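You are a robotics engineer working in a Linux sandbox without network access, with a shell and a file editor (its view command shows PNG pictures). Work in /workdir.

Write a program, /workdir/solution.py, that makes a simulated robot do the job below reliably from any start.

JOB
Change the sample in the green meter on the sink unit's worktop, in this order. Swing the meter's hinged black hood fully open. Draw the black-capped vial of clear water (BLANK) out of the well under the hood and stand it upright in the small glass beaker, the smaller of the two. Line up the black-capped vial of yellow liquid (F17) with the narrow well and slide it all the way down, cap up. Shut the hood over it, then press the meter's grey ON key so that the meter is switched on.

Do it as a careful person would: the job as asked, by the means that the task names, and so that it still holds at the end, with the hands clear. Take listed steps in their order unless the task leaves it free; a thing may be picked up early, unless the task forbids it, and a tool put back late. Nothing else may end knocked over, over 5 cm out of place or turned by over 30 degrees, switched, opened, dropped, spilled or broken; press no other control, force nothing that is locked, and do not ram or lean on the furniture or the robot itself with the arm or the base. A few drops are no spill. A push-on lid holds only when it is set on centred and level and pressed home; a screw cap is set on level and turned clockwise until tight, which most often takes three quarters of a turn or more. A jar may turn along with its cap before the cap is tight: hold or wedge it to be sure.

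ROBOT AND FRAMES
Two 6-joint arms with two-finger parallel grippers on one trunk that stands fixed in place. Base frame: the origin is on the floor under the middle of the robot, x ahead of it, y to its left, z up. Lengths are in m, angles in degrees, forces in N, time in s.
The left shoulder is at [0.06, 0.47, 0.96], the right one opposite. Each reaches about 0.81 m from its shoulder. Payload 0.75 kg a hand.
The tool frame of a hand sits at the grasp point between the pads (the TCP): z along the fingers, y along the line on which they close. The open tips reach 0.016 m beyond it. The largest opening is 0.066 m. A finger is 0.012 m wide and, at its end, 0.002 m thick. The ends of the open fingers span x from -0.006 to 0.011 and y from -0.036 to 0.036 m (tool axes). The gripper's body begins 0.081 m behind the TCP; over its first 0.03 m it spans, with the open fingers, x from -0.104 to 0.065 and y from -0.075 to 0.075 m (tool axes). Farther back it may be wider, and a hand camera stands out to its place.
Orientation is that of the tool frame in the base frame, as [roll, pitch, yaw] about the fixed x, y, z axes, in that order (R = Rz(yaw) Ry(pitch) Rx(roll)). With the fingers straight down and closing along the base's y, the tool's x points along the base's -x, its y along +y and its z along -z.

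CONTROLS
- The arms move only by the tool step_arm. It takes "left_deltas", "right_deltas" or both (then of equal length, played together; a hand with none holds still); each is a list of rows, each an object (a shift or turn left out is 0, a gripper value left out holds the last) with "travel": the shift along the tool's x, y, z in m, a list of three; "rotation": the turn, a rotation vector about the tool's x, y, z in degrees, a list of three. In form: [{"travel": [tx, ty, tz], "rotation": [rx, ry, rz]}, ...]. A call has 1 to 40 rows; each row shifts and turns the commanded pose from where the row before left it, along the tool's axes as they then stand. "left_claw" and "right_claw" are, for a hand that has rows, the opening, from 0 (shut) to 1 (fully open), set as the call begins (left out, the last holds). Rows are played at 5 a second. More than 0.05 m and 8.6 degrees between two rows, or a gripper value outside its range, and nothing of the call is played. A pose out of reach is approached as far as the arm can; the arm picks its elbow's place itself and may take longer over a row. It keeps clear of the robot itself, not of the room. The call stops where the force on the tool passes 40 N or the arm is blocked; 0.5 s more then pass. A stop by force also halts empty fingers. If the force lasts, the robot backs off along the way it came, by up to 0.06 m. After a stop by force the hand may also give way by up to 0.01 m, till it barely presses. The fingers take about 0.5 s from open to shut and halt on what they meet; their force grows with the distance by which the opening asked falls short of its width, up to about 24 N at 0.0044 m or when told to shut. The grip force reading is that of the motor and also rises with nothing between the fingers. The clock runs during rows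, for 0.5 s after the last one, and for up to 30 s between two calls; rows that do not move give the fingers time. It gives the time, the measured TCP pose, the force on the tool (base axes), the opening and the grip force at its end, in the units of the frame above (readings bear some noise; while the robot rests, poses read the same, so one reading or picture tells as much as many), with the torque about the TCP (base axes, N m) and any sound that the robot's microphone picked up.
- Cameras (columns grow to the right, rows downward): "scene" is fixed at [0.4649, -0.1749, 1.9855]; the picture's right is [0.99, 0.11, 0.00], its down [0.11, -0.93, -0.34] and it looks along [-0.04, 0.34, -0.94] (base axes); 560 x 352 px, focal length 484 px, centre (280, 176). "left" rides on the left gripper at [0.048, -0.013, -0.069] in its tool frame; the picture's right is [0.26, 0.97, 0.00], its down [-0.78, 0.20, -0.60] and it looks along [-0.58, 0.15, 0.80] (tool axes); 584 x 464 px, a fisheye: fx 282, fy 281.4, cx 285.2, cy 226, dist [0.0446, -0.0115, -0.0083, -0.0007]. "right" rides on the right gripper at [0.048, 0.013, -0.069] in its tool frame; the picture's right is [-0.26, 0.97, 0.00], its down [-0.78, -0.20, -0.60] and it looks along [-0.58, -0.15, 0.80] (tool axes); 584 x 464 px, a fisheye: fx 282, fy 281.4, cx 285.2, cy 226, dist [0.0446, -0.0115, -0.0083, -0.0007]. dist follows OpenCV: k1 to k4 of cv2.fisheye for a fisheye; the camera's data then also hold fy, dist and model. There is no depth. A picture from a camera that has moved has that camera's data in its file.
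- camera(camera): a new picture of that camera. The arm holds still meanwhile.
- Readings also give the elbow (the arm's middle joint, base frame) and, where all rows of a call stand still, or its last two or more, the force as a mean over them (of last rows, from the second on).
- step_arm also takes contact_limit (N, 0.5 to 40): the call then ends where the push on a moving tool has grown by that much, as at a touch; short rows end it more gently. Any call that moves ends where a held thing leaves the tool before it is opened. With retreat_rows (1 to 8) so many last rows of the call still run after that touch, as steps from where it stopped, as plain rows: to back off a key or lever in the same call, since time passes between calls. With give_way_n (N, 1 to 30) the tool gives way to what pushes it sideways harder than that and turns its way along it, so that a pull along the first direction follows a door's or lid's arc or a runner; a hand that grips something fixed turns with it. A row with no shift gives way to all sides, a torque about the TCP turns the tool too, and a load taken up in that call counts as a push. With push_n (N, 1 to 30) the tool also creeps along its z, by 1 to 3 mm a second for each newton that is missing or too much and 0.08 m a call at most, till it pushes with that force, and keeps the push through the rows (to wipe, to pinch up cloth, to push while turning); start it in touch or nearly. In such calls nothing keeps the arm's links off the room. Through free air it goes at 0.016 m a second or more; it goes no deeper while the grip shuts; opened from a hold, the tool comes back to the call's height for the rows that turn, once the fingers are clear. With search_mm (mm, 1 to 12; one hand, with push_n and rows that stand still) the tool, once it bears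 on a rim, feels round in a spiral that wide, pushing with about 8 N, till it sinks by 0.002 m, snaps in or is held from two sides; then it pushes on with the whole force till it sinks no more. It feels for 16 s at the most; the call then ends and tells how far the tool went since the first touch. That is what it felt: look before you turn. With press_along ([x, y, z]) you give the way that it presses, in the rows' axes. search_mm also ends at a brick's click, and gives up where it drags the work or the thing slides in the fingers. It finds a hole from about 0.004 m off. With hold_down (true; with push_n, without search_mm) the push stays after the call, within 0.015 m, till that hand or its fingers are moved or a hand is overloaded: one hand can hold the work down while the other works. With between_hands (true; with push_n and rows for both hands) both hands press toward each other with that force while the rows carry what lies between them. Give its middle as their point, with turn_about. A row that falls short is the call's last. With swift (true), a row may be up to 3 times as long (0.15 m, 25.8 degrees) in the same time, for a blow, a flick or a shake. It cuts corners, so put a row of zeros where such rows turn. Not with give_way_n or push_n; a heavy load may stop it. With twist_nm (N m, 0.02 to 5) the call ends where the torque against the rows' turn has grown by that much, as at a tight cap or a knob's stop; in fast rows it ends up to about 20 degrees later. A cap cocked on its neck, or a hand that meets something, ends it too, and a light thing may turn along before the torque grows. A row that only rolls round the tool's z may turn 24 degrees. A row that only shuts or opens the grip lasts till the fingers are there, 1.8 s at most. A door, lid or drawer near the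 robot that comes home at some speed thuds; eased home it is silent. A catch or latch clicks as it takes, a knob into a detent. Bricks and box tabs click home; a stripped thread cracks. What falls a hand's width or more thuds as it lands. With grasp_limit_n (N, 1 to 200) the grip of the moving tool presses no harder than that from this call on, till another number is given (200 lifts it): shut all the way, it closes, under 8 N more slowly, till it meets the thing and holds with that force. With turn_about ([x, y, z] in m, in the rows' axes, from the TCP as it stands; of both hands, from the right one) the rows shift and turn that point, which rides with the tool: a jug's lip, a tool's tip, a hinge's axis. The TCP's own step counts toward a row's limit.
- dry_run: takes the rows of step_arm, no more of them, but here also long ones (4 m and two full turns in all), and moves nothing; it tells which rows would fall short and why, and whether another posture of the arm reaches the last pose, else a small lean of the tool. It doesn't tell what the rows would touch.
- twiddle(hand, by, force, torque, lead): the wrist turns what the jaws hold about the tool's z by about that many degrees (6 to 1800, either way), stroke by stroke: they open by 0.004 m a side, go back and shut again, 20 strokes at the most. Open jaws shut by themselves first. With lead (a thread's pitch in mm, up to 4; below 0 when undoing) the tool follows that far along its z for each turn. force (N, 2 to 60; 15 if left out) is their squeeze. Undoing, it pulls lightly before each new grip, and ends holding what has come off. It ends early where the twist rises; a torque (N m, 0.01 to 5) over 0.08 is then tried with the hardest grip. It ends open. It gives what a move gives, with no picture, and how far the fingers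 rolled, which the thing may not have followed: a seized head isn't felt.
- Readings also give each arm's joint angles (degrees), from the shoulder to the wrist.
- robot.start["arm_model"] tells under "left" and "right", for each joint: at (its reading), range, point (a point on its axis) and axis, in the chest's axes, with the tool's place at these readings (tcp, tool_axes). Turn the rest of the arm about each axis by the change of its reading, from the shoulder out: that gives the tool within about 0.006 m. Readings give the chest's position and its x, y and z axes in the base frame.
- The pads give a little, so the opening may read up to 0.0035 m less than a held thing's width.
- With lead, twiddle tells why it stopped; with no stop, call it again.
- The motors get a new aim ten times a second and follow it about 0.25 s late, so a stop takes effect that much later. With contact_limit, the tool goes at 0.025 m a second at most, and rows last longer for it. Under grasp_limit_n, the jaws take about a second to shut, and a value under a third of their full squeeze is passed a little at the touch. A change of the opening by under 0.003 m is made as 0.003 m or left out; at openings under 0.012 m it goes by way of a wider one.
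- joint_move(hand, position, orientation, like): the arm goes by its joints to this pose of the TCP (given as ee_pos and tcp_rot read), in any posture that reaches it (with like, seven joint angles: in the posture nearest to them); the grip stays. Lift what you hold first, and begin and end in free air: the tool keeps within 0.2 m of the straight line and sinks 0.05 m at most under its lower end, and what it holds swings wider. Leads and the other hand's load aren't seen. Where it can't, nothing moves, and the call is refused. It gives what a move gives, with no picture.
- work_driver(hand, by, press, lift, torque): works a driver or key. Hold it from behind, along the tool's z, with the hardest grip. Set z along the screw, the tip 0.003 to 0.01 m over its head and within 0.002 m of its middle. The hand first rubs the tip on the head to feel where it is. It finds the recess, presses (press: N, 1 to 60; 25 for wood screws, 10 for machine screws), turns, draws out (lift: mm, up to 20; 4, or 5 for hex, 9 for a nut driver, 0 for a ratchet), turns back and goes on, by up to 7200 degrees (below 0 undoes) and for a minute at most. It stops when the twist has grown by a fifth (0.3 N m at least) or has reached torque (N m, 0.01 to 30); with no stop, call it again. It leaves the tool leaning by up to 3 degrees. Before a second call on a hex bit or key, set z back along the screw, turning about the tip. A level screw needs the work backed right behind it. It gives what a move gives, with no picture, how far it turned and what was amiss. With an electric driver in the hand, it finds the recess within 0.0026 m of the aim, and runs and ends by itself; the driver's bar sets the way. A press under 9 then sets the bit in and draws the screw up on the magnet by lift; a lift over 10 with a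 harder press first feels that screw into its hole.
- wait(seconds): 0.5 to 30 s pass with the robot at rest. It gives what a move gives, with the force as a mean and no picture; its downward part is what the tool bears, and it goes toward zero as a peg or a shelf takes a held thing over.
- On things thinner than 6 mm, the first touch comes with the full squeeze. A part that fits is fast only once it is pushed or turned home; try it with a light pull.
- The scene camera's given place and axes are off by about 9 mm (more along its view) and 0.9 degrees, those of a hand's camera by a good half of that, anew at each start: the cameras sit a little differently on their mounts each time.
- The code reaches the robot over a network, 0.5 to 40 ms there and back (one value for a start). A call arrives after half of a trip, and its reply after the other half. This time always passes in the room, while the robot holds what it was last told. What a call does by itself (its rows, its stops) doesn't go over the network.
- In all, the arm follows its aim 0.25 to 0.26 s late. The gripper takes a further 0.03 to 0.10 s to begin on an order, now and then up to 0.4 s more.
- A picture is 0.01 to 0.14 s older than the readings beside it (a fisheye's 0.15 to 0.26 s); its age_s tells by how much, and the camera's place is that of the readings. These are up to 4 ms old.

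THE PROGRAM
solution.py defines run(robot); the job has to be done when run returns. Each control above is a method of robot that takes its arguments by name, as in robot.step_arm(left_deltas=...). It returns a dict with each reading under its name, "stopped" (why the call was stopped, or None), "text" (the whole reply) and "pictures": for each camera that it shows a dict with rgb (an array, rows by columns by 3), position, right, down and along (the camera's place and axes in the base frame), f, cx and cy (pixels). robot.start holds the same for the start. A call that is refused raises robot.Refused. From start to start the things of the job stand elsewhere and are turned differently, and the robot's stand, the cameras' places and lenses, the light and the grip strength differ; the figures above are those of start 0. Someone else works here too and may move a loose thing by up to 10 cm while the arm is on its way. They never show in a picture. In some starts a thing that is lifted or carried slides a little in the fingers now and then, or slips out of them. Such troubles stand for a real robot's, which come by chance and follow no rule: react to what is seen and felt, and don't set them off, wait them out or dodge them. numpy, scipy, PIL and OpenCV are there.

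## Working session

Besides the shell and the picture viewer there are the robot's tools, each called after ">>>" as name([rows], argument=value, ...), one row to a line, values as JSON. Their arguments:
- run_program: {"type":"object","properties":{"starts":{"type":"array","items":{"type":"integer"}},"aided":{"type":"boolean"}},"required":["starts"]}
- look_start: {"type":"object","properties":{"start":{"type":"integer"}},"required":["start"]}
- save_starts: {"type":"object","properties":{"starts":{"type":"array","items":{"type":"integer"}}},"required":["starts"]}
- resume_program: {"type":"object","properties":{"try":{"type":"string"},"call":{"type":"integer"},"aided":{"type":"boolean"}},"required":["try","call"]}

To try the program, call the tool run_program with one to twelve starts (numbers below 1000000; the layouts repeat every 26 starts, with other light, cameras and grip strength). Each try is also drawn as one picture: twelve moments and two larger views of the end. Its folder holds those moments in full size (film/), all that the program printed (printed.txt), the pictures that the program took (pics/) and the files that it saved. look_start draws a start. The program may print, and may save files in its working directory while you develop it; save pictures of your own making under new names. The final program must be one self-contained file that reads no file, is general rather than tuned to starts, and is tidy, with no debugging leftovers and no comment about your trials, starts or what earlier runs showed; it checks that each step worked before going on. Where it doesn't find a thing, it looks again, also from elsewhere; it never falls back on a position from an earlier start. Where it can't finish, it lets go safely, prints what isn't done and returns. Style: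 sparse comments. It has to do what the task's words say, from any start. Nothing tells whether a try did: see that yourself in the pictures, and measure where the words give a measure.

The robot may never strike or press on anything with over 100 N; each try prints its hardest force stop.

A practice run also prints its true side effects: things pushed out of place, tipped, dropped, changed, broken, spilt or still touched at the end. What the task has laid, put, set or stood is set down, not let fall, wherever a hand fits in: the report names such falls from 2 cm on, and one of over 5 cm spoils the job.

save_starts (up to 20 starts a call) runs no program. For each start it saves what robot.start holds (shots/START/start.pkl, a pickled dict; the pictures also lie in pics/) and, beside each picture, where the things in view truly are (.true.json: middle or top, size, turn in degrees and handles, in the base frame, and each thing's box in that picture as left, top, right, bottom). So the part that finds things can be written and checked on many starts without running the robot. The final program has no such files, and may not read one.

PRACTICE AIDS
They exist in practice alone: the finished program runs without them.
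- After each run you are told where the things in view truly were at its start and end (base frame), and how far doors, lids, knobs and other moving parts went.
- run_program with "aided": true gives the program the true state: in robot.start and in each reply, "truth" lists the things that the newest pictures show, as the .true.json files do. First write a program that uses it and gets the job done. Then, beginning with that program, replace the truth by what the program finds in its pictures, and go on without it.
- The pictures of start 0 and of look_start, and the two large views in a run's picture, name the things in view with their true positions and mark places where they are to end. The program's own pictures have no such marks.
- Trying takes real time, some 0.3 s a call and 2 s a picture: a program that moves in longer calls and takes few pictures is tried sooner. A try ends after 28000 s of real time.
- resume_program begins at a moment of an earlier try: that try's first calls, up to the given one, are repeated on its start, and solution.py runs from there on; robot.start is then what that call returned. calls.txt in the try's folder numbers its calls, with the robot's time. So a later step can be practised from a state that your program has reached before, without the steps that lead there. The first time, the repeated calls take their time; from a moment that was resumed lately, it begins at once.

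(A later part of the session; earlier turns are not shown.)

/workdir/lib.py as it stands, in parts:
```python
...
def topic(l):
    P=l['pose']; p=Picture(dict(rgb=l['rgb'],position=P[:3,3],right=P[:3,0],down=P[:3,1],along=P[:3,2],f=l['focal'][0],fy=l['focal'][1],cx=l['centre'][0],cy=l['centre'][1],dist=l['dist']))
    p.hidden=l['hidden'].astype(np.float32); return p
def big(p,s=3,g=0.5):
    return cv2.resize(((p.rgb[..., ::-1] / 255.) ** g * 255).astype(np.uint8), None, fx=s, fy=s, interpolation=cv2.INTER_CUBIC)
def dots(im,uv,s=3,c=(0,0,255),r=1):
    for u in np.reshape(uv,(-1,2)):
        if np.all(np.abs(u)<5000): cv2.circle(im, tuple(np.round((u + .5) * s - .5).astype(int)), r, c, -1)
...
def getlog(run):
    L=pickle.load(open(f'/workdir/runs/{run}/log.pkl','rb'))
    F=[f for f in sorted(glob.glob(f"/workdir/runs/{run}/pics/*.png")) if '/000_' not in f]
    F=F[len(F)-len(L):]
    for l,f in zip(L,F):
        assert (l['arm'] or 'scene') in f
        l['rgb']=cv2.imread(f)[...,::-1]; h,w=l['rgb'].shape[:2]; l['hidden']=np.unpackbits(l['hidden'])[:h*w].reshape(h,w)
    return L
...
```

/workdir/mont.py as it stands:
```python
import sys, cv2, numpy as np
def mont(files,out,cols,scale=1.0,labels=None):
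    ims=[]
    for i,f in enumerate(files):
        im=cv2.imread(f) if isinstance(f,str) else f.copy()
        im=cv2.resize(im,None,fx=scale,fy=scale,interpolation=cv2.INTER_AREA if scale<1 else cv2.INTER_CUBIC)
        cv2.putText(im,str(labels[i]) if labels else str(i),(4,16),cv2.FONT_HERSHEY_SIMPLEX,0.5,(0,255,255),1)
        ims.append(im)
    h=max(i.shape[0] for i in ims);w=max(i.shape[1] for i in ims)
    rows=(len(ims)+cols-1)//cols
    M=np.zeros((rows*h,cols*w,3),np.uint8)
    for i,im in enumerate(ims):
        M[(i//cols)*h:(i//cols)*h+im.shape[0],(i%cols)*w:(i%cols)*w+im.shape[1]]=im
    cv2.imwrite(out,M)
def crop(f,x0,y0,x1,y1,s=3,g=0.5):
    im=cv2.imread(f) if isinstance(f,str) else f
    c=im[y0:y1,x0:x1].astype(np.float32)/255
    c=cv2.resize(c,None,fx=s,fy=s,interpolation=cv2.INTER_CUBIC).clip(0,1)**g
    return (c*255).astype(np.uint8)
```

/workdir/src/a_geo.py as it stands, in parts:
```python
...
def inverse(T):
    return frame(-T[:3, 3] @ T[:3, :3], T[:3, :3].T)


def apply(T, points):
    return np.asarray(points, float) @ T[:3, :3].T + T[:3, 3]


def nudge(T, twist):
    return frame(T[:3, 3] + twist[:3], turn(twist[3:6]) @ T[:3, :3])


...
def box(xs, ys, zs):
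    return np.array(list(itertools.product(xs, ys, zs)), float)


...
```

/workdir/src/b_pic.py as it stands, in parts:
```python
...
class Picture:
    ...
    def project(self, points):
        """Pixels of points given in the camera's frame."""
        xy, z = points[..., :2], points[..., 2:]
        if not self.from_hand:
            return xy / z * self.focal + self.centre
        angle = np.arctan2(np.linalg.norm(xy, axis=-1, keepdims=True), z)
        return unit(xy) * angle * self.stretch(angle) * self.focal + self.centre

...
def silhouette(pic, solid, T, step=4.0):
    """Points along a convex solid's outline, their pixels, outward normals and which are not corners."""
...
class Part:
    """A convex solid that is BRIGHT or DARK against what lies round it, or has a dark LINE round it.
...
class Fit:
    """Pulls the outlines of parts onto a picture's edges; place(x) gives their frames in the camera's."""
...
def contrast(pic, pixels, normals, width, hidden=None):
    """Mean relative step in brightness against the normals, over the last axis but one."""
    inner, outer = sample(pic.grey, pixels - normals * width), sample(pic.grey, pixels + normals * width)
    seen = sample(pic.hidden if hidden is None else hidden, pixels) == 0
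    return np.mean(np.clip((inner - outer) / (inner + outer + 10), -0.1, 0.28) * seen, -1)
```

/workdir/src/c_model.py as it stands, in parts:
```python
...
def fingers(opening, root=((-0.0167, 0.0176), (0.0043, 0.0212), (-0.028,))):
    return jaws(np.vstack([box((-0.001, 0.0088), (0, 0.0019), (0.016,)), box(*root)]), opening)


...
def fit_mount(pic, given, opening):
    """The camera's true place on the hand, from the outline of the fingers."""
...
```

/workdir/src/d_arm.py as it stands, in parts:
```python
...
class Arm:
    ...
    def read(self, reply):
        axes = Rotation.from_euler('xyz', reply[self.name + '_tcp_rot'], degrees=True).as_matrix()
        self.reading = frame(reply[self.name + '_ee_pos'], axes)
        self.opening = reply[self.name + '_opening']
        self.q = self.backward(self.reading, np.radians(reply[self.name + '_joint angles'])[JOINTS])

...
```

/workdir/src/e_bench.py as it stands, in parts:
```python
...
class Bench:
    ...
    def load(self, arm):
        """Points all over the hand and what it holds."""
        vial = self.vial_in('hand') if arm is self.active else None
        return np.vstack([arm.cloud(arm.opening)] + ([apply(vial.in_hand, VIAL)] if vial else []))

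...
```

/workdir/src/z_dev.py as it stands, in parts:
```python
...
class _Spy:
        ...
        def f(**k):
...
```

```bash
cd /workdir && cat t18.py t19.py lib.py nt.sh st.py ends.py; ls runs runs/019*; ls shots | head -50
```

```text
from lib import *
def pics():
    for d in sorted(glob.glob('runs/01[4-9]*')+glob.glob('runs/0[2-9]*')):
        try: L=getlog(d[5:])
        except Exception as e: continue
        seen=set()
        for l in L:
            if l['arm'] and l['arm'] not in seen and l['opening']>0.06:
                seen.add(l['arm']); p=topic(l); p.hidden[:]=Picture(dict(rgb=l['rgb'],position=[0,0,0],right=[1,0,0],down=[0,1,0],along=[0,0,1],f=1,cx=l['centre'][0],cy=l['centre'][1],dist=l['dist'])).hidden
                yield d[5:]+l['arm'][0],p,l['mount'],l['opening']
if __name__=='__main__':
    D=list(pics()); 
    for f in sorted(glob.glob('shots/*/start.pkl'))[:40]:
        st=pickle.load(open(f,'rb'))
        class R: start=st
        for n in ARMS:
            a=Arm(R,n,Belief()); D.append((f.split('/')[1]+n[0],Picture(st['pictures'][n]),a.given_mount,a.opening))
    pickle.dump([(n,dict(rgb=p.rgb.astype(np.uint8),position=[0,0,0],right=[1,0,0],down=[0,1,0],along=[0,0,1],f=p.focal[0],fy=p.focal[1],cx=p.centre[0],cy=p.centre[1],dist=p.dist),m,o) for n,p,m,o in D],open('cal.pkl','wb')); print(len(D))
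from lib import *
def new_mount(pic, given, opening):
    parts = [Part(solid, keep=lambda p: p[:, 2] > -0.022) for solid in fingers(opening)]
    view = inverse(given)
    shapes = [silhouette(pic, part.solid, view, 5) for part in parts]
    points, _, normals, _ = (np.concatenate(column) for column in zip(*shapes))
    points, normals = points[points[:, 2] > -0.02], normals[points[:, 2] > -0.02]
    shifts = box(*[np.arange(-0.016, 0.0161, 0.001)] * 2, np.arange(-0.012, 0.0121, 0.002)) @ given[:3, :3].T
    pixels = pic.project(apply(view, points - shifts[:, None]))
    step = sample(pic.grey, pixels + 3 * normals) - sample(pic.grey, pixels - 3 * normals)
    score = np.mean(np.clip(step / np.percentile(pic.grey, 80), -0.1, 0.5), 1)
    fit = Fit(pic, parts, lambda x: [inverse(nudge(given, x))] * 2, [0.006] * 3 + [0.006] * 3, (6, 4, 3, 2, 2),
              np.r_[shifts[np.argmax(score)], 0, 0, 0])
    return nudge(given, fit.x), fit, score.max()
X=[]
for n,d,m,o in pickle.load(open('cal.pkl','rb')):
    p=Picture(d); a=fit_mount(p,m,o)[1]; _,b,s=new_mount(p,m,o)
    diff=np.abs(a.x-b.x)[:3].max()*1000; X.append(np.r_[b.x*1000,b.share])
    if diff>0.4 or b.share<0.95: print(n,'old %.2f'%a.share,a.x[:3]*1000,'new %.2f %d sc %.2f'%(b.share,b.count,s),b.x*1000)
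X=np.array(X); print(len(X),X.mean(0),X.std(0),np.abs(X).max(0))
import pickle, glob, os, sys, time
_src=''.join(open(f).read() for f in sorted(glob.glob('/workdir/src/[a-w]_*.py')))
exec(compile(_src,'src','exec'))
from mont import mont, crop
np.set_printoptions(precision=2, suppress=True, linewidth=170)
U = np.array([1000] * 3 + [57.3] * 3)
def topic(l):
    P=l['pose']; p=Picture(dict(rgb=l['rgb'],position=P[:3,3],right=P[:3,0],down=P[:3,1],along=P[:3,2],f=l['focal'][0],fy=l['focal'][1],cx=l['centre'][0],cy=l['centre'][1],dist=l['dist']))
    p.hidden=l['hidden'].astype(np.float32); return p
def big(p,s=3,g=0.5):
    return cv2.resize(((p.rgb[..., ::-1] / 255.) ** g * 255).astype(np.uint8), None, fx=s, fy=s, interpolation=cv2.INTER_CUBIC)
def dots(im,uv,s=3,c=(0,0,255),r=1):
    for u in np.reshape(uv,(-1,2)):
        if np.all(np.abs(u)<5000): cv2.circle(im, tuple(np.round((u + .5) * s - .5).astype(int)), r, c, -1)
def wire(im,p,V,T,s=3,c=(0,0,255)):
    for a,b in itertools.combinations(V,2):
        if np.sum(np.abs(a-b)>1e-9)==1: dots(im,p.pixels(apply(T,a+(b-a)*np.linspace(0,1,14)[:,None])),s,c)
def getlog(run):
    L=pickle.load(open(f'/workdir/runs/{run}/log.pkl','rb'))
    F=[f for f in sorted(glob.glob(f"/workdir/runs/{run}/pics/*.png")) if '/000_' not in f]
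    F=F[len(F)-len(L):]
    for l,f in zip(L,F):
        assert (l['arm'] or 'scene') in f
        l['rgb']=cv2.imread(f)[...,::-1]; h,w=l['rgb'].shape[:2]; l['hidden']=np.unpackbits(l['hidden'])[:h*w].reshape(h,w)
    return L
def show(run,idx,cols=4,scale=0.8,g=0.65,marks=True,win=None):
    L=getlog(run); ims=[]; idx=[i for i in idx if i<len(L)]
    for i in idx:
        im=big(topic(L[i]),2,g)
        if marks:
            for d in L[i]['dots']: dots(im,d,2,(0,255,0))
        ims.append(im if win is None else im[2*win[1]:2*win[3],2*win[0]:2*win[2]])
    mont(ims,'/workdir/v/a.png',cols,scale/2,idx)
#!/bin/sh
# nt.sh run [pattern to drop]
grep -v "^ *true\|^ *fit\|^ *pic${2:+\|$2}" /workdir/runs/$1/notes.txt | sed 's/ dq .*//' | cut -c1-${3:-170}
import sys,re,glob,numpy as np
for d in sorted(sum((glob.glob(f'runs/{p}*') for p in sys.argv[1:]),[])):
    L=open(d+'/notes.txt').read().split('\n'); out=[]; cur=None
    for l in L:
        m=re.match(r' *> pick \((\w)\w+, (\d+), the (\w)',l)
        if m: cur=[m[1]+m[2]+m[3],[]]; out.append(cur)
        m=re.match(r' *in_hand \[(.*)\] (.*)',l)
        if m and cur: cur[1].append([*map(float,m[1].split()),float(m[2])])
    s=' '.join('%s(z%.1f,%.1f,a%.1f)'%(n,v[0][2],np.ptp(np.array(v)[:,2]),np.ptp(np.array(v)[:,3])) if v else n+'(-)' for n,v in out)
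    ex=[re.sub(r'\(.*','',l.strip()[3:]) for l in L if l.strip().startswith('!!')]
    tx={l.strip()[5:] for l in L if 'TEXT' in l}-{"['heard: click']"}
    print(d[5:],s,'| lead',sum('> lead_hood' in l for l in L),'press',sum('> press_key' in l for l in L),'| F',sum('-> False' in l and 'display' not in l or 'track False' in l for l in L),ex or '',tx or '')
import sys,glob,cv2
from mont import mont
ims=[];names=[]
for d in sorted(sum((glob.glob(f'runs/{p}*') for p in sys.argv[1:]),[])):
    im=cv2.imread(d+'/film.png'); ims.append(im[600:1000,0:640]); names.append(d[5:])
mont(ims,'v/e.png',3,0.68,names)
runs:
002_start1
004_start0
005_start1
005_start13
005_start14
005_start4
006_start4
006_start5
006_start7
007_start4
007_start7
008_start4
009_start4
009_start9
010_start4
011_start4
012_start4
013_start4
014_start0
014_start1
014_start12
014_start2
014_start3
014_start5
015_start106
015_start110
015_start119
015_start120
015_start125
015_start127
016_start125
017_start106
017_start110
017_start119
017_start120
017_start127
017_start132
017_start135
017_start138
018_start224
019_start208
019_start209
019_start211
019_start212
019_start215
019_start217
019_start218
019_start219
019_start221
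019_start222

runs/019_start208:
calls.txt
film
film.png
learn.pkl
log.pkl
notes.txt
pics
printed.txt
rec.pkl
solution.py

runs/019_start209:
calls.txt
film
film.png
learn.pkl
log.pkl
notes.txt
pics
printed.txt
rec.pkl
solution.py

runs/019_start211:
calls.txt
film
film.png
learn.pkl
log.pkl
notes.txt
pics
printed.txt
rec.pkl
solution.py

runs/019_start212:
calls.txt
film
film.png
learn.pkl
log.pkl
notes.txt
pics
printed.txt
rec.pkl
solution.py

runs/019_start215:
calls.txt
film
film.png
learn.pkl
log.pkl
notes.txt
pics
printed.txt
rec.pkl
solution.py

runs/019_start217:
calls.txt
film
film.png
learn.pkl
log.pkl
notes.txt
pics
printed.txt
rec.pkl
solution.py

runs/019_start218:
calls.txt
film
film.png
learn.pkl
log.pkl
notes.txt
pics
printed.txt
rec.pkl
solution.py

runs/019_start219:
calls.txt
film
film.png
learn.pkl
log.pkl
notes.txt
pics
printed.txt
rec.pkl
solution.py

runs/019_start221:
calls.txt
film
film.png
learn.pkl
log.pkl
notes.txt
pics
printed.txt
rec.pkl
solution.py

runs/019_start222:
calls.txt
film
film.png
learn.pkl
log.pkl
notes.txt
pics
printed.txt
rec.pkl
solution.py
0
1
10
11
12
13
14
15
16
17
18
19
2
20
21
22
23
24
25
26
27
28
29
3
30
31
32
33
34
35
36
37
38
39
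4
5
6
7
8
9
```

```bash
cd /workdir && cat > t20.py <<'EOF'
from lib import *
L=getlog('019_start209')
idx=[i for i,l in enumerate(L) if l['arm']][:3]
print(idx)
ims=[]
for i in idx[:2]:
    im=big(topic(L[i]),3,0.5)
    for d in L[i]['dots']: dots(im,d,3,(0,255,0))
    ims.append(im[600:])
cv2.imwrite('v/a.png',np.vstack(ims))
EOF
python t20.py
```

```text
[1, 2, 3]
```

View /workdir/v/a.png

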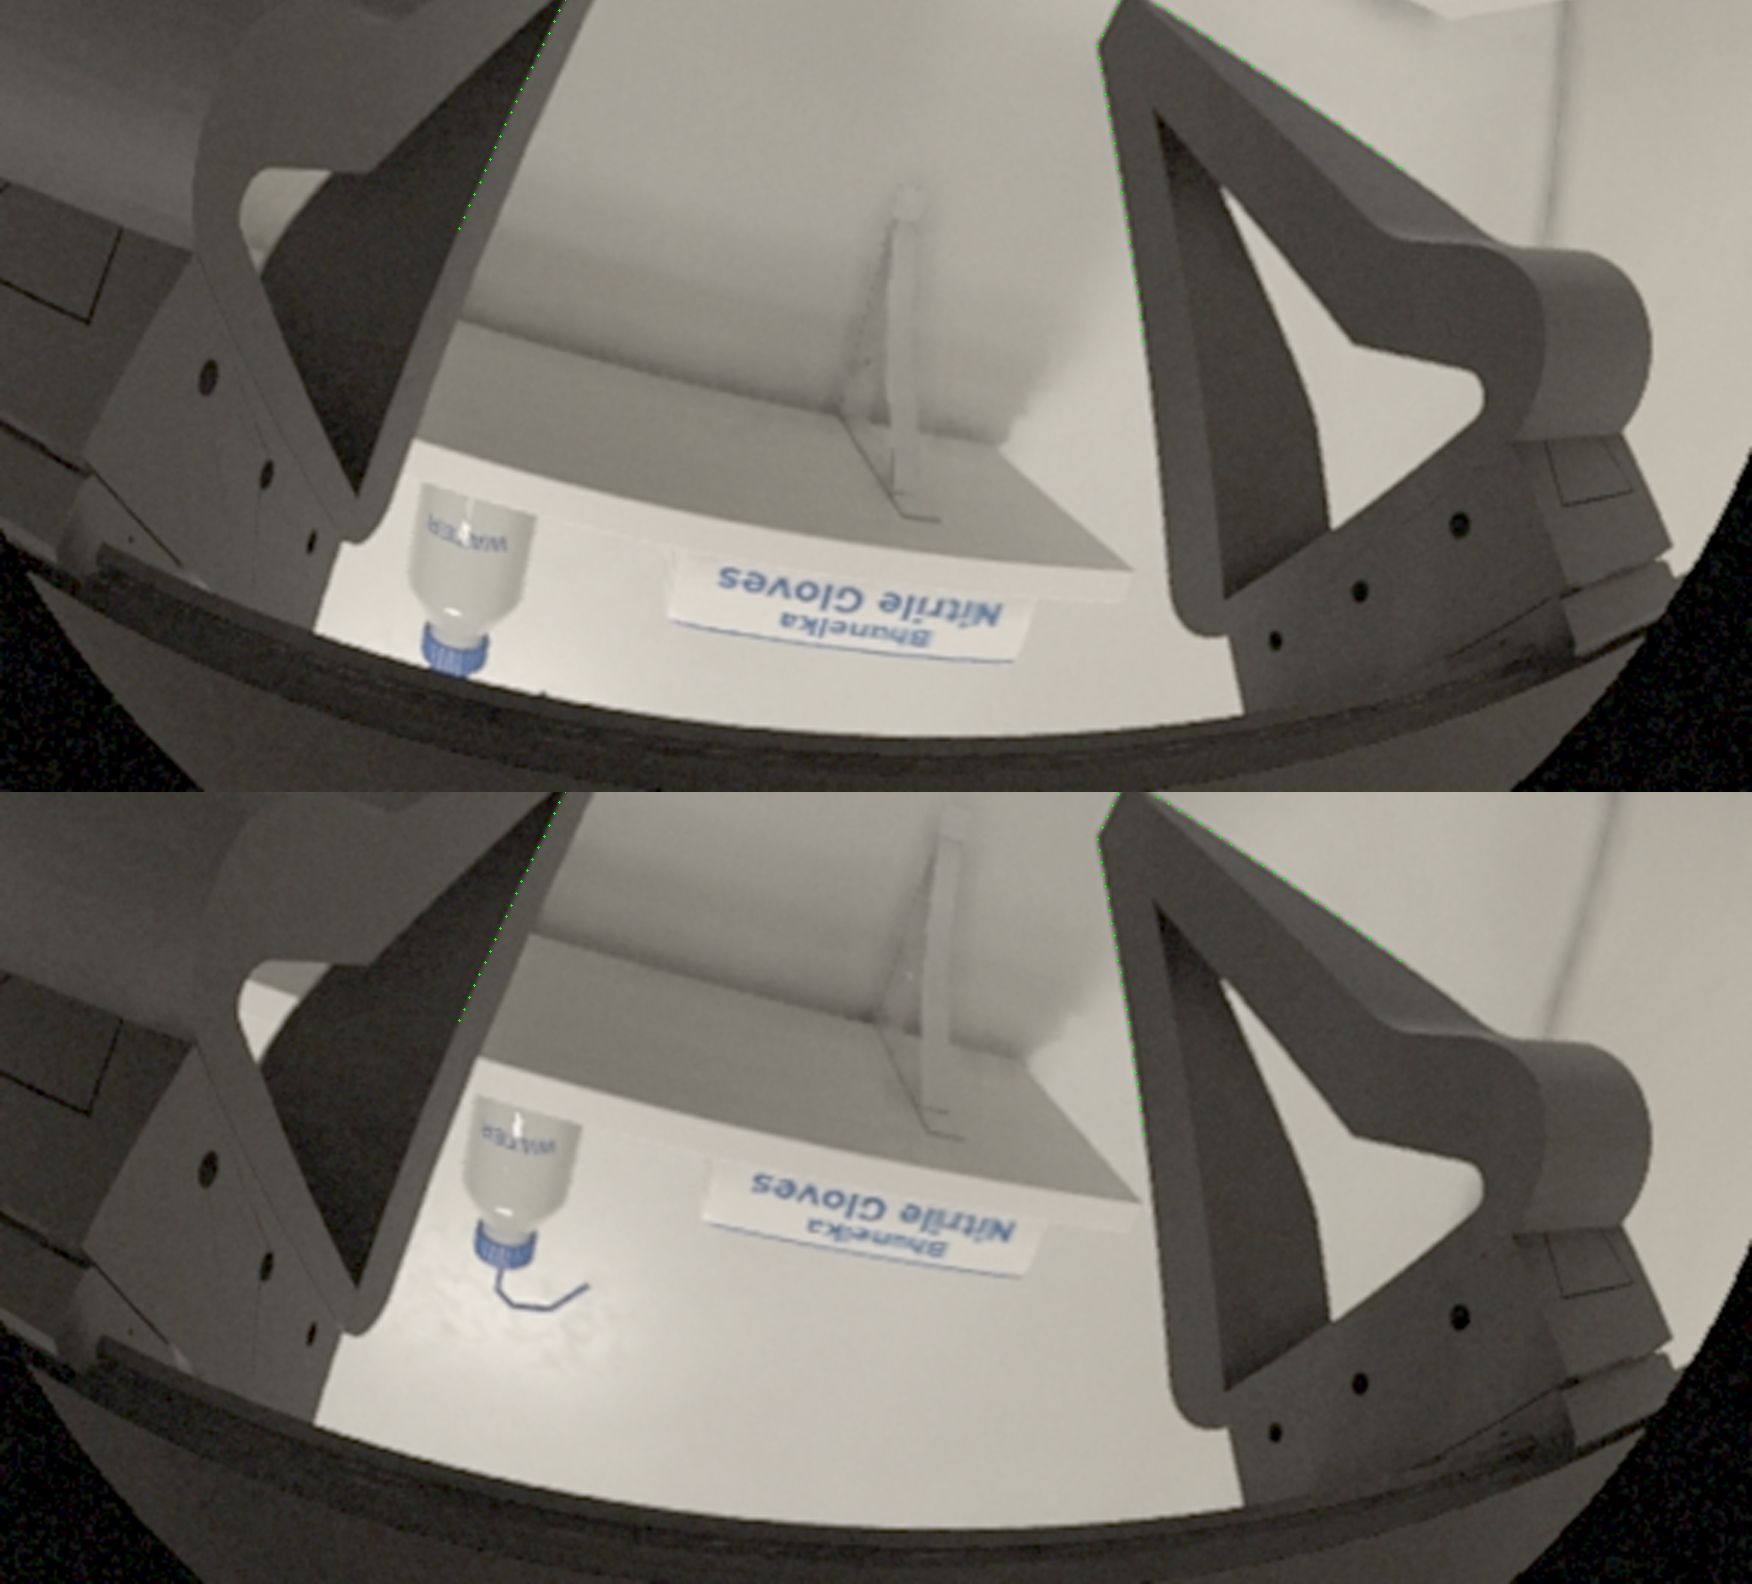

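```bash
cd /workdir && cat > t19.py <<'EOF'
from lib import *
from scipy.ndimage import maximum_filter
def new_mount(pic, given, opening, verbose=False):
    parts = [Part(solid, keep=lambda p: p[:, 2] > -0.022) for solid in fingers(opening)]
    view = inverse(given)
    shapes = [silhouette(pic, part.solid, view, 5) for part in parts]
    points, _, normals, _ = (np.concatenate(column) for column in zip(*shapes))
    points, normals = points[points[:, 2] > -0.012], normals[points[:, 2] > -0.012]
    shifts = box(*[np.arange(-0.016, 0.0161, 0.001)] * 2, np.arange(-0.015, 0.0151, 0.002)) @ given[:3, :3].T
    score = contrast(pic, pic.project(apply(view, points - shifts[:, None])), -normals, 3)
    fits=[]
    for _ in range(8):
        k=np.argmax(score); s=score[k]
        fit = Fit(pic, parts, lambda x: [inverse(nudge(given, x))] * 2, [0.006] * 3 + [0.006] * 3, (6, 4, 3, 2, 2), np.r_[shifts[k], 0, 0, 0])
        score[np.linalg.norm(shifts-shifts[k],axis=1)<0.0035]=-1
        fits.append(fit)
        if verbose: print('   ',shifts[k]*1000,'%.3f'%s,fit.x*1000,fit.count,'%.2f'%fit.share)
    return fits
X=[]
for n,d,m,o in pickle.load(open('cal.pkl','rb')):
    p=Picture(d); a=fit_mount(p,m,o)[1]; F=new_mount(p,m,o,'209' in n); k=int(np.argmax([f.share for f in F])); b=F[k]
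    diff=np.abs(a.x-b.x)[:3].max()*1000; X.append(np.r_[b.x*1000,b.share])
    if diff>0.4 or b.share<0.95: print(n,'old %.2f'%a.share,a.x[:3]*1000,'new k%d %.2f %d'%(k,b.share,b.count),b.x*1000)
X=np.array(X); print(len(X),X.mean(0),X.std(0),np.abs(X).max(0))
EOF
time python t19.py
```

```text
017_start120l old 0.95 [-0.52 -2.24 -5.21] new k0 0.95 105 [-0.52 -2.24 -5.21  5.71  2.45 -3.35]
    [  7.39  -4.01 -12.62] 0.280 [  8.37  -4.7  -15.8    2.18  -1.03  -9.65] 102 1.00
    [ 6.36 -1.67 -8.82] 0.251 [ 6.6  -0.8  -9.12  1.98 -2.27  9.35] 99 0.88
    [ 5.6  -1.47 -4.42] 0.232 [ 6.6  -0.8  -9.13  1.99 -2.24  9.35] 99 0.88
    [ 1.76 -3.57  3.19] 0.212 [  1.53  -4.62   3.58   1.66  -2.67 -19.74] 101 0.77
    [ 4.58 -5.34 -4.42] 0.200 [ 4.16 -5.48  0.06  3.26 -2.09 -1.83] 70 0.57
    [ 3.04 -4.94 -0.61] 0.194 [ 3.31 -5.64 -4.76  3.09 -0.7  -1.  ] 64 0.55
    [ 3.54  0.1  -1.21] 0.186 [ 6.6  -0.8  -9.13  2.03 -2.26  9.37] 99 0.88
    [ 4.31 -6.3  -9.42] 0.167 [ 3.31 -5.64 -4.76  3.09 -0.71 -1.  ] 64 0.55
019_start209l old 0.88 [ 6.6  -0.8  -9.13] new k0 1.00 102 [  8.37  -4.7  -15.8    2.18  -1.03  -9.65]
    [-4.44 -1.17  2.82] 0.280 [-4.48 -0.61  1.69  0.26  0.52 -3.85] 123 1.00
    [-8.13  2.   13.22] 0.256 [-9.09  3.2  15.49  3.44 -2.08 18.4 ] 122 0.82
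    [-3.94 -0.01 -1.59] 0.254 [-4.48 -0.61  1.69  0.25  0.54 -3.86] 123 1.00
    [-5.45 -0.4   7.22] 0.246 [-4.48 -0.61  1.69  0.25  0.53 -3.85] 123 1.00
    [-7.62 -3.04 12.63] 0.231 [ -6.6   -5.03   9.68  -1.75  -0.33 -21.85] 122 0.88
    [-6.61 -3.81  8.23] 0.202 [ -6.61  -5.03   9.68  -1.79  -0.29 -21.85] 123 0.88
    [-1.89 -1.54 -5.39] 0.193 [-4.48 -0.61  1.69  0.25  0.54 -3.86] 123 1.00
    [-2.14  2.53 -4.8 ] 0.189 [-4.48 -0.61  1.69  0.25  0.53 -3.86] 123 1.00
1l old 0.77 [2.01 2.45 6.03] new k0 0.77 98 [ 2.01  2.45  6.03 -4.25 -9.37 22.34]
13l old 0.94 [1.86 6.25 1.45] new k0 0.94 114 [1.86 6.25 1.45 2.12 5.52 0.96]
13r old 0.94 [4.46 3.76 0.78] new k0 0.94 109 [ 4.46  3.76  0.78  0.48 -4.46 -0.4 ]
14l old 0.76 [-1.89  2.44  9.44] new k2 0.79 97 [-0.17 -1.57  2.57  5.36 11.19 -4.03]
16l old 0.93 [-6.3   1.06 -2.91] new k0 0.93 110 [-6.3   1.06 -2.91 -6.21 -7.95  1.29]
2l old 0.81 [ 4.16 -2.82  1.52] new k0 0.81 97 [ 4.17 -2.83  1.52 -5.18  2.21 16.59]
20r old 0.93 [ 2.57 -3.39  1.61] new k0 0.93 112 [ 2.57 -3.39  1.61 -0.58  9.6   7.52]
23l old 0.84 [-0.6   2.29  6.55] new k0 0.84 109 [-0.6   2.29  6.55 -0.64 -2.77 20.55]
23r old 0.94 [-0.24  5.35  4.8 ] new k0 0.94 117 [ -0.24   5.35   4.8  -12.68   1.47  13.16]
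24l old 0.87 [ 1.75  0.66 -3.56] new k0 0.87 98 [ 1.75  0.66 -3.56 -3.21  6.37 14.52]
24r old 0.95 [ 2.98 -1.09  0.88] new k0 0.95 111 [ 2.98 -1.09  0.88  1.36  6.34 -0.9 ]
25l old 0.81 [ 0.5  -2.94  6.72] new k4 0.83 115 [-1.24  1.59 13.11 -2.69 -6.17 24.83]
25r old 0.90 [-0.46 -0.71 -2.49] new k0 0.90 103 [-0.46 -0.71 -2.49 -3.1  -8.95 -3.4 ]
27l old 0.87 [-1.69 -1.59  8.15] new k0 0.87 116 [ -1.69  -1.59   8.15  -1.19 -11.28  18.37]
28l old 0.86 [ 3.11  1.98 -2.17] new k0 0.86 100 [ 3.11  1.98 -2.17 -5.38  1.02 24.56]
28r old 0.93 [-2.58  2.47  0.08] new k0 0.93 112 [-2.58  2.47  0.08 -4.19  1.87  5.58]
29r old 0.91 [ 9.33 -1.19 -4.75] new k0 0.91 101 [ 9.33 -1.18 -4.75  1.56  0.01 -2.58]
30l old 0.79 [ 2.98 -4.29  0.12] new k0 0.81 105 [ 1.19 -0.28  6.9   0.02 -4.41 16.93]
31l old 0.82 [5.65 3.43 4.72] new k0 0.82 102 [ 5.65  3.43  4.73 -2.6   2.88 19.25]
31r old 0.93 [ 1.42 -1.9   1.67] new k0 0.93 113 [ 1.42 -1.9   1.67  1.   -7.58 -2.09]
32r old 0.91 [-3.03  0.09  5.77] new k0 0.91 117 [-3.04  0.09  5.77 -0.77  2.94 -4.21]
33l old 0.94 [-6.15 -2.83  5.82] new k3 0.95 126 [-6.17 -2.84  5.84  1.65 -5.95 -3.08]
33r old 0.78 [-2.69  2.29  4.01] new k4 0.78 98 [-2.67  2.26  3.98 -3.22  5.38 -0.34]
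34l old 0.85 [-4.97  5.89  7.97] new k0 0.85 115 [-4.97  5.89  7.97 -1.04  7.46 17.26]
36l old 0.77 [-4.82 -2.85  2.93] new k0 0.85 116 [-6.32  0.96  9.5  -8.38 -1.91 10.76]
38r old 0.84 [-0.23 -6.51 10.56] new k0 0.84 115 [-0.23 -6.51 10.56  3.35 -3.81 -4.6 ]
4l old 0.93 [ 7.73 -3.01 -4.08] new k0 0.93 103 [ 7.73 -3.01 -4.08  1.   -2.67  3.19]
5l old 0.92 [ 0.25  4.76 -1.29] new k1 0.92 110 [ 0.25  4.75 -1.29 -3.01  0.82 -4.96]
5r old 0.94 [-0.98  0.87  2.9 ] new k0 0.94 118 [-0.98  0.87  2.9   1.04  4.43 -5.52]
7r old 0.75 [10.29 -1.27 -8.13] new k0 0.90 92 [ 12.37   2.35 -15.55   0.9   -1.04  -0.4 ]
9l old 0.85 [2.6  2.9  0.27] new k4 0.85 102 [ 2.6   2.9   0.28 -7.82  1.01 25.96]
126 [-0.15  0.77  0.93 -1.11 -0.72  0.97  0.96] [4.44 3.24 5.57 3.81 4.75 7.83 0.06] [12.37  9.96 15.8  12.68 11.28 25.96  1.  ]
real	1m39.381s
user	1m36.307s
sys	0m5.714s
```

```bash
cd /workdir && python st.py 018 019 && grep -h "grip (0.031" runs/01[789]*/notes.txt | tr -s ' ' | tr '\n' ';' && for r in 019_start215 019_start219 019_start208; do echo == $r; grep -A22 "> lead_hood (.*, -0" runs/$r/notes.txt | grep -v "^ *fit\|^ *pic" | sed 's/ dq .*//' | cut -c1-170 | tail -9; done
```

```text
018_start224 l30B(z69.3,0.3,a0.4) r50B(z68.9,0.2,a0.2) l45F(z69.8,0.0,a0.2) | lead 2 press 1 | F 7  {"['heard: thud']"}
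019_start208 l30B(z64.0,0.0,a0.4) l40F(z68.1,0.4,a0.8) | lead 2 press 1 | F 3  
019_start209 l30B(z67.2,0.0,a0.0) | lead 2 press 0 | F 88 ['locate Again', 'locate Again', 'locate Again', 'locate Again', 'search Trouble', 'bring Trouble'] 
019_start211 l45B(z67.0,0.1,a1.0) l55F(z66.9,0.1,a0.4) | lead 2 press 1 | F 6  {"['heard: thud']"}
019_start212 l30B(z66.8,0.2,a0.3) l35F(z69.5,0.2,a0.6) | lead 2 press 1 | F 1  
019_start215 l45B(z67.7,0.6,a3.0) r35F(z68.2,0.2,a0.3) l45F(z67.8,0.4,a1.1) | lead 2 press 1 | F 1  
019_start217 l45B(z67.7,0.0,a0.2) l40F(z68.3,0.1,a0.2) | lead 2 press 1 | F 4  
019_start218 l35B(z67.6,0.6,a0.9) l45F(z67.9,0.2,a0.5) | lead 2 press 1 | F 3  {"['heard: thud']"}
019_start219 l35B(z67.7,0.1,a0.2) r35B(z66.3,0.6,a1.6) l50F(z68.8,0.1,a0.6) | lead 2 press 1 | F 0  
019_start221 l30B(z68.3,0.3,a0.2) l25F(z67.9,0.7,a0.7) | lead 2 press 1 | F 3  
019_start222 l35B(z67.4,0.4,a0.8) l30F(z68.3,0.2,a0.7) | lead 2 press 1 | F 3  {"['heard: thud']"}
 grip (0.031,) 0.0302 0.1; grip (0.031,) 0.0309 0.1; grip (0.031,) 0.0306 0.0; grip (0.031,) 0.0306 0.1; grip (0.031,) 0.0312 0.0; grip (0.031,) 0.0306 0.1; grip (0.031,) 0.0304 0.1; grip (0.031,) 0.0313 0.2; grip (0.031,) 0.0297 0.0; grip (0.031,) 0.0294 0.0; grip (0.031,) 0.031 0.1; grip (0.031,) 0.0307 0.0; grip (0.031,) 0.0295 0.0; grip (0.031,) 0.0303 0.0; grip (0.031,) 0.0306 0.0; grip (0.031,) 0.0308 0.0; grip (0.031,) 0.0307 0.0; grip (0.031,) 0.0307 0.0;== 019_start215
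    grip (0, 6, 3) 0.0361 5.0
    mv l 29 [ 479.3   59.8 1019.6] miss [-0.69 -0.24  2.25  0.47 -0.43 -0.55] F [13.2, -17.2, -0.6] op 0.0369 
    mv l 8 [ 475.3   59.8 1009.5] miss [-1.72 -0.62  1.07 -0.31  0.16 -0.09] F [-1.1, -1.8, 7.2] op 0.0367 
    grip (0.05,) 0.0497 0.1
    mv l 3 [ 472.2   60.2 1025.3] miss [-0.19  1.78 -3.36  0.2   0.37  0.24] F [1.8, -1.3, -7.8] op 0.0497 
    mv l 2 [ 457.2   64.5 1035.1] miss [ 1.27 -1.25  0.63 -0.17 -0.11  0.08] F [11.6, -15.6, -0.3] op 0.0497 
  hood_plan -> (left, (-8, 50, 60))
  > view_meter (left) {'hood': True} #149
    mv l 6 [ 437.2  113.2 1091.6] miss [ 0.06 -0.56  0.67 -0.01 -0.38  0.06] F [-12.3, 11.6, -9.0] op 0.0497 
== 019_start219
    mv l 29 [ 471.1  115.7 1020.5] miss [-0.31  0.29  0.78 -0.01 -0.24 -0.18] F [11.7, -16.1, 0.9] op 0.036 
    mv l 7 [ 467.   115.6 1010.5] miss [ 0.47  0.22  2.21 -0.21 -0.21  0.1 ] F [-2.4, 2.8, 4.3] op 0.036 
    grip (0.05,) 0.05 0.1
    mv l 3 [ 464.4  115.5 1027.1] miss [-0.35 -0.01 -1.5   0.24  0.27  0.08] F [1.1, -0.4, -8.6] op 0.05 
    mv l 2 [ 448.8  115.4 1038.5] miss [ 0.65 -0.84  0.83 -0.19  0.1   0.06] F [11.5, -13.5, -0.6] op 0.05 
  hood_plan -> (left, (0, 50, 55))
  > view_meter (left) {'hood': True} #141
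    mv l 7 [ 456.4  141.3 1092.6] miss [ 0.16  0.71  0.55  0.42 -0.03  0.29] F [-15.0, 11.9, -9.4] op 0.05 
      track True meter [467.79 116.08 910.7    0.34] hood 0.3
== 019_start208
    mv l 29 [ 513.7  205.7 1020.5] miss [-0.97 -0.56  0.06  0.02 -0.05 -0.14] F [12.1, -12.0, 0.5] op 0.0359 
    mv l 7 [ 509.6  205.7 1010.4] miss [-0.64 -0.62  1.66 -0.12 -0.31  0.07] F [-0.9, -2.0, 7.3] op 0.0359 
    grip (0.05,) 0.0499 0.1
    mv l 3 [ 506.7  205.2 1029. ] miss [ 0.19  0.37 -1.9   0.21  0.25  0.08] F [1.9, 0.1, -8.8] op 0.0499 
    mv l 2 [ 491.5  205.4 1039.9] miss [ 0.25  0.56 -0.41 -0.07 -0.12  0.04] F [13.1, -10.5, -1.4] op 0.0499 
  hood_plan -> (left, (0, 50, 50))
  > view_meter (left) {'hood': True} #107
    mv l 6 [ 494.9  225.3 1092.5] miss [-0.72  0.2   0.01  0.13 -0.21  0.12] F [-14.7, 7.5, -8.1] op 0.0499 
      track True meter [510.54 205.77 910.58  -0.04] hood 0.1
```

```bash
cd /workdir && grep -A75 "> pick (left, 30, the BLANK" runs/019_start208/notes.txt | sed 's/ dq .*//' | cut -c1-190; grep -A6 "> calibrate" runs/019_start208/notes.txt | cut -c1-190
```

```text
  > pick (left, 30, the BLANK vial)  #31
    grip (0.042,) 0.0418 0.2
    mv l 4 [ 539.5  218.2 1044.1] miss [-0.9  -0.05 -1.43  0.1   0.59  0.07] F [-0.2, -0.1, 5.9] op 0.0418 
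    pic 11 left
      fit pic11 [81, 0, 0, 0, 82, 54, 19] [106, 0, 0, 0, 108, 65, 19] 0.79 sur 1 x [ 0.69  0.11 -0.03  0.01  2.05 -0.26 -0.98] err [0.15 0.17 0.13 1.66 1.63 1.42 3.92]
    track True meter [509.94 205.93 910.48   0.08] hood 100.0
    mv l 4 [ 551.9  211.6 1019.8] miss [-2.39 -0.23 -1.39  0.42  0.76  0.07] F [-10.8, 6.6, -1.9] op 0.0418 
    pic 12 left
      fit pic12 [85, 0, 0, 0, 98, 55, 18] [114, 0, 0, 0, 128, 64, 18] 0.79 sur 0 x [ 0.07  0.18 -0.2  -0.7   0.1   0.7  -1.37] err [0.08 0.1  0.07 1.33 1.17 1.13 3.22]
    track True meter [510.12 205.78 910.45   0.07] hood 100.0
    mv l 4 [ 561.8  206.3 1000.7] miss [ 1.79 -2.24  8.16 -0.7  -0.93  0.15] F [-1.9, 0.3, 4.6] op 0.0418 
    mv l 1 [ 561.8  206.3 1000.7] miss [-0.79  0.12 -0.89 -0.08  0.09  0.2 ] F [1.4, -2.0, 4.8] op 0.0418 
    grip (0, 20) 0.0255 18.7
    mv l 9 [ 560.1  207.3 1069.6] miss [ 0.05 -0.59 -4.93  0.36  0.49 -0.09] F [-16.9, 8.0, -9.6] op 0.0255 
      pic 13 left
      fit pic13 [33] [37] 0.89 x [-0.2   0.    0.37 -5.44 -9.23 -0.  ] err [ 0.61  0.15  0.34 10.3  14.77  0.  ]
    in_hand [-1.9 -0.2 64. ] 28.7
  > refresh ()  #41
    pic 14 None
        fit pic14 [25, 16, 18, 18, 13, 11, 0] [30, 16, 18, 18, 14, 16, 0] 0.90 sur 0 x [ 0.09  0.87  0.43 -0.9   0.04  0.05 -0.07] err [8.04 6.06 2.86 5.83 6.97 3.71 9.64]
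      track True meter [510.05 205.63 910.44   0.05] hood 100.0
    see_meter -> True
        fit pic14 [17] [24] 0.71 x [ 0.13  0.47 -0.1  -0.   -0.   -0.  ] err [0.89 0.98 1.98 0.   0.   0.  ]
      confirm -> True small beaker worktop [434.3  59.4 910.3]
    see -> True small beaker worktop [434.3  59.4 910.3]
        fit pic14 [24] [24] 1.00 x [-0.84 -0.25 -0.17  0.    0.   -0.  ] err [0.67 0.87 1.99 0.   0.   0.  ]
      confirm -> True F17 vial worktop [542.8  54.2 910.3]
    see -> True F17 vial worktop [542.8  54.2 910.3]
  plan -> (left, 30, (beaker, None)) BLANK vial in_hand [-1.9 -0.2 64. ] 28.7
  > put (left, the BLANK vial, (beaker, None))  #42
      pic 15 left
      fit pic15 [33] [37] 0.89 x [-0.01 -0.01  0.01 -2.78 -0.45 -0.  ] err [ 0.6   0.15  0.34 10.02 14.8   0.  ]
    in_hand [-1.9 -0.1 64. ] 28.7
    mv l 20 [ 389.4   20.5 1071.2] miss [-0.34 -0.12  0.46  0.21  0.17 -0.44] F [11.9, -18.5, 7.0] op 0.0255 
      pic 16 left
      fit pic16 [37] [37] 1.00 x [-0.07  0.03  0.06  0.38 -3.41 -0.  ] err [ 0.61  0.15  0.35  9.41 14.45  0.  ]
    in_hand [-1.8 -0.2 64. ] 28.5
      fit pic16 [44] [62] 0.71 x [ 1.48 -1.16  0.49 -0.   -0.    0.  ] err [0.35 0.12 0.5  0.   0.   0.  ]
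    confirm -> True small beaker worktop [434.7  60.8 912.2]
    mv l 4 [ 434.7   60.3 1071.7] miss [ 0.1  -1.41 -2.51  0.14  0.04  0.04] F [8.2, -11.4, 1.5] op 0.0255 
      pic 17 left
      fit pic17 [37] [37] 1.00 x [ 0.06  0.   -0.03  0.57 -1.23 -0.  ] err [ 0.6   0.15  0.34  9.41 14.34  0.  ]
    in_hand [-1.9 -0.2 64. ] 28.4
      fit pic17 [45] [56] 0.80 x [ 0.7  -0.22 -1.54 -0.   -0.    0.  ] err [0.17 0.14 0.49 0.   0.   0.  ]
    confirm -> True small beaker worktop [435.4  60.5 910.7]
    mv l 2 [ 435.4   60.1 1061.2] miss [ 1.41 -0.83  1.71 -0.03 -0.17  0.02] F [13.4, -15.2, 6.2] op 0.0255 
      pic 18 left
      fit pic18 [37] [37] 1.00 x [ 0.   -0.   -0.   -0.02  0.09 -0.  ] err [ 0.6   0.15  0.35  9.42 14.34  0.  ]
    in_hand [-1.9 -0.2 64. ] 28.4
      fit pic18 [45] [58] 0.78 x [ 0.06 -0.22 -0.32 -0.   -0.   -0.  ] err [0.16 0.14 0.46 0.   0.   0.  ]
    confirm -> True small beaker worktop [435.4  60.3 910.3]
    mv l 2 [ 435.5   59.9 1058.8] miss [ 0.05 -0.36 -2.09  0.19  0.03  0.01] F [16.8, -16.9, 6.3] op 0.0255 
      pic 19 left
      fit pic19 [37] [37] 1.00 x [ 0.01  0.01 -0.01 -0.11 -1.01 -0.  ] err [ 0.61  0.15  0.35  9.45 14.51  0.  ]
    in_hand [-1.9 -0.2 64. ] 28.4
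      fit pic19 [49] [59] 0.83 x [-0.12  0.26  0.22 -0.   -0.    0.  ] err [0.16 0.14 0.44 0.   0.   0.  ]
    confirm -> True small beaker worktop [435.3  60.6 910.6]
    mv l 3 [ 435.3   60.2 1049.1] miss [ 0.06 -0.06 -1.52  0.14 -0.   -0.01] F [15.0, -17.9, 5.4] op 0.0255 
      pic 20 left
      fit pic20 [37] [37] 1.00 x [ 0.01 -0.    0.   -0.01 -0.23 -0.  ] err [ 0.61  0.15  0.35  9.46 14.43  0.  ]
    in_hand [-1.9 -0.2 64. ] 28.4
    mv l 8 [435.3  60.2 997.4] miss [ 1.06 -0.7   0.78 -0.13  0.    0.17] F [1.9, -0.4, 5.1] op 0.0255 
      pic 21 left
      fit pic21 [37] [37] 1.00 x [ 0.04 -0.   -0.02 -0.05 -0.19  0.  ] err [ 0.6   0.15  0.35  9.42 14.41  0.  ]
    in_hand [-2.  -0.2 64. ] 28.3
    mv l 3 [435.3  60.2 991.4] miss [-0.45 -0.35  1.16  0.05 -0.06  0.15] F [12.4, -13.7, 2.7] op 0.0255 
      pic 22 left
      fit pic22 [37] [37] 1.00 x [ 0.01 -0.   -0.01  0.86 -0.05  0.  ] err [ 0.6   0.15  0.35  9.38 14.37  0.  ]
    in_hand [-2.  -0.2 64. ] 28.3
    grip (0.031,) 0.0297 0.0
    mv l 4 [ 433.5   60.  1012. ] miss [-0.63  0.78 -1.76  0.   -0.    0.14] F [-1.3, -0.2, -8.9] op 0.0297 
    mv l 4 [ 424.8   69.4 1032.3] miss [ 0.19  0.53 -0.43 -0.2  -0.07 -0.02] F [12.1, -13.0, 0.5] op 0.0297 
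    pic 23 left
        fit pic23 [47] [49] 0.96 x [-1.33 -0.8  -4.95  0.    0.    0.  ] err [0.36 0.1  0.34 0.   0.   0.  ]
      confirm -> True BLANK vial worktop [436.8  58.6 913.8]
    whereabouts -> True BLANK vial beaker [436.8  58.6 913.8]
  > calibrate (left)  #3
    mv l 2 [ 362.2  468.4 1144.4] miss [-0.4   0.5  -0.3  -0.07 -0.    0.03] F [-1.8, 1.2, -7.0] op 0.066 
    pic 1 left
    fit pic1 [64, 59] [64, 59] 1.00 x [ 2.23 -0.91  3.43 -4.38 -2.25 -1.09] err [0.17 0.36 0.2  3.09 2.55 2.26]
  > view_meter (left, -0.03, 0.17)  #5
    mv l 10 [ 433.6  226.8 1131. ] miss [-0.09 -2.12  0.25 -0.14 -0.03  0.02] F [-12.9, 9.7, -11.2] op 0.066 
      pic 2 left
```

```bash
cd /workdir && python - <<'EOF'
import re
p='src/c_model.py'; s=open(p).read()
old=s[s.index("    shifts = box(*[np.arange(-0.016"):]
new='''    shifts = box(*[np.arange(-0.02, 0.0201, 0.001)] * 2, np.arange(-0.025, 0.0251, 0.0025)) @ given[:3, :3].T
    score = contrast(pic, pic.project(apply(view, points - shifts[:, None])), -normals, 3)
    fits = []
    while len(fits) < 5 and not any(fit.share > 0.95 for fit in fits):
        shift = shifts[np.argmax(score)]
        score[np.linalg.norm(shifts - shift, axis=1) < 0.004] = -1
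        fits.append(Fit(pic, parts, lambda x: [inverse(nudge(given, x))] * 2, [0.007] * 6, (6, 4, 3, 2, 2),
                        np.r_[shift, 0, 0, 0]))
    best = max(fits, key=lambda fit: fit.share)
    return nudge(given, best.x), best

'''
open(p,'w').write(s.replace(old,new))
EOF
cat > t19.py <<'EOF'
from lib import *
X=[]
for n,d,m,o in pickle.load(open('cal.pkl','rb')):
    if not n[0]=='0' or '_' not in n: continue
    p=Picture(d); t=time.time(); b=fit_mount(p,m,o)[1]; t=time.time()-t
    X.append(np.r_[b.x*1000,b.share,t])
    if b.share<0.97 or '209' in n: print(n,'%.2f %d'%(b.share,b.count),b.x*1000)
X=np.array(X); print(len(X),X.mean(0),X.std(0),np.abs(X).max(0))
EOF
python t19.py; grep -B3 -A1 thud runs/019_start2{11,18,22}/notes.txt | cut -c1-190
```

```text
015_start110l 0.96 134 [-8.11  0.75  9.    1.58 -1.79  8.11]
015_start120l 0.96 106 [-0.53 -2.16 -5.27  6.48  2.83 -2.97]
015_start127l 0.97 129 [-8.42  2.9   4.58 -1.4  10.76  2.58]
017_start120l 0.95 105 [-0.52 -2.2  -5.23  6.07  2.54 -3.16]
017_start132l 0.96 126 [-3.28  0.07  4.83 -4.49 -5.43  1.91]
019_start209l 1.00 102 [  8.37  -4.76 -15.78   1.77  -1.14 -10.  ]
019_start209r 1.00 123 [-4.48 -0.62  1.69  0.11  0.58 -3.95]
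46 [-0.    0.86  0.33 -1.68 -0.5  -0.8   0.99  0.69] [4.23 3.59 5.01 4.07 5.23 4.87 0.01 0.09] [ 8.42  9.87 15.78 10.66 11.94 10.79  1.    0.94]
runs/019_start211/notes.txt-    mv l 3 [ 609.1   85.9 1058.3] miss [ 0.87  0.46  0.94 -0.18  0.02  0.07] F [-19.8, 19.6, -5.1] op 0.0496 
runs/019_start211/notes.txt-    grip (0, 6, 3) 0.0357 5.9
runs/019_start211/notes.txt-    mv l 29 [ 476.    87.2 1019.9] miss [ 1.44 -0.05  0.82 -0.1  -0.18 -0.02] F [10.0, -11.0, -3.5] op 0.036 
runs/019_start211/notes.txt:      TEXT ['heard: thud']
runs/019_start211/notes.txt-    mv l 8 [ 472.    87.3 1009.8] miss [ 1.3   0.41  0.71  0.21 -0.69 -0.47] F [5.8, -6.4, 7.6] op 0.036 
--
runs/019_start218/notes.txt-    mv l 1 [ 658.4  215.9 1059. ] miss [-0.79  0.23  0.46 -0.07 -0.02 -0.1 ] F [21.7, -12.6, 4.1] op 0.0503 
runs/019_start218/notes.txt-    grip (0, 6, 3) 0.0357 6.2
runs/019_start218/notes.txt-    mv l 29 [ 524.3  216.3 1019.9] miss [-0.57  0.53  0.62 -0.22 -0.4   0.36] F [11.1, -9.7, 2.0] op 0.036 
runs/019_start218/notes.txt:      TEXT ['heard: thud']
runs/019_start218/notes.txt-    mv l 7 [ 520.3  216.4 1009.8] miss [-0.29  0.09  0.39 -0.11 -0.01  0.17] F [-3.5, 0.5, 8.6] op 0.036 
--
runs/019_start222/notes.txt-    mv l 1 [ 549.2  192.4 1061.5] miss [ 0.28 -0.25  0.01  0.02 -0.01 -0.12] F [8.7, -8.3, 4.1] op 0.0495 
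runs/019_start222/notes.txt-    grip (0, 6, 3) 0.036 6.8
runs/019_start222/notes.txt-    mv l 29 [ 416.3  193.4 1020.2] miss [ 0.75 -0.09  2.26 -0.2  -0.09  0.22] F [-2.4, 0.0, 6.3] op 0.0356 
runs/019_start222/notes.txt:      TEXT ['heard: thud']
runs/019_start222/notes.txt-    mv l 8 [ 412.2  193.4 1010.2] miss [ 0.84 -0.35  1.47 -0.1  -0.28  0.24] F [1.0, -0.3, 8.8] op 0.036 
```

```bash
cd /workdir && cat > mv.py <<'EOF'
import sys,re,glob,numpy as np
for d in sorted(sum((glob.glob(f'runs/{p}*') for p in sys.argv[1:]),[])):
    try: T=open(d+'/notes.txt').read()
    except: continue
    out=[]
    for name,pat in (('beaker',r'confirm -> True small beaker \w+ \[(.*?)\]'),('F17',r'confirm -> True F17 vial worktop \[(.*?)\]'),('meter',r'track True meter \[(.*?)\]')):
        P=np.array([[float(v) for v in m.split()[:2]] for m in re.findall(pat,T)])
        if len(P)>3: out.append('%s %.0f'%(name,np.linalg.norm(np.diff(P,axis=0),axis=1).max()))
    print(d[5:],*out)
EOF
python mv.py 015 016 017 018 019 | column -c 200
```

```text
bash: column: command not found
Exception ignored on flushing sys.stdout:
BrokenPipeError: [Errno 32] Broken pipe
```

```bash
cd /workdir && python mv.py 015 016 017 018 019 | paste - - -
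```

```text
015_start106 meter 4	015_start110 meter 7	015_start119 meter 6
015_start120 meter 9	015_start125 meter 8	015_start127 meter 16
016_start125 beaker 10 F17 99 meter 8	017_start106 beaker 6 F17 89 meter 4	017_start110 beaker 14 F17 101 meter 8
017_start119 beaker 6 F17 7 meter 6	017_start120 beaker 8 F17 8 meter 9	017_start127 beaker 20 F17 15 meter 16
017_start132 beaker 8 F17 85 meter 10	017_start135 beaker 6 F17 75 meter 7	017_start138 beaker 8 F17 8 meter 13
018_start224 beaker 6 F17 6 meter 8	019_start208 beaker 11 F17 10 meter 12	019_start209 beaker 537 F17 12 meter 13
019_start211 beaker 14 F17 13 meter 8	019_start212 beaker 13 F17 14 meter 7	019_start215 beaker 14 F17 88 meter 13
019_start217 beaker 16 F17 16 meter 15	019_start218 beaker 10 F17 10 meter 6	019_start219 beaker 16 F17 16 meter 9
019_start221 beaker 8 F17 8 meter 7	019_start222 beaker 12 F17 13 meter 9	
```

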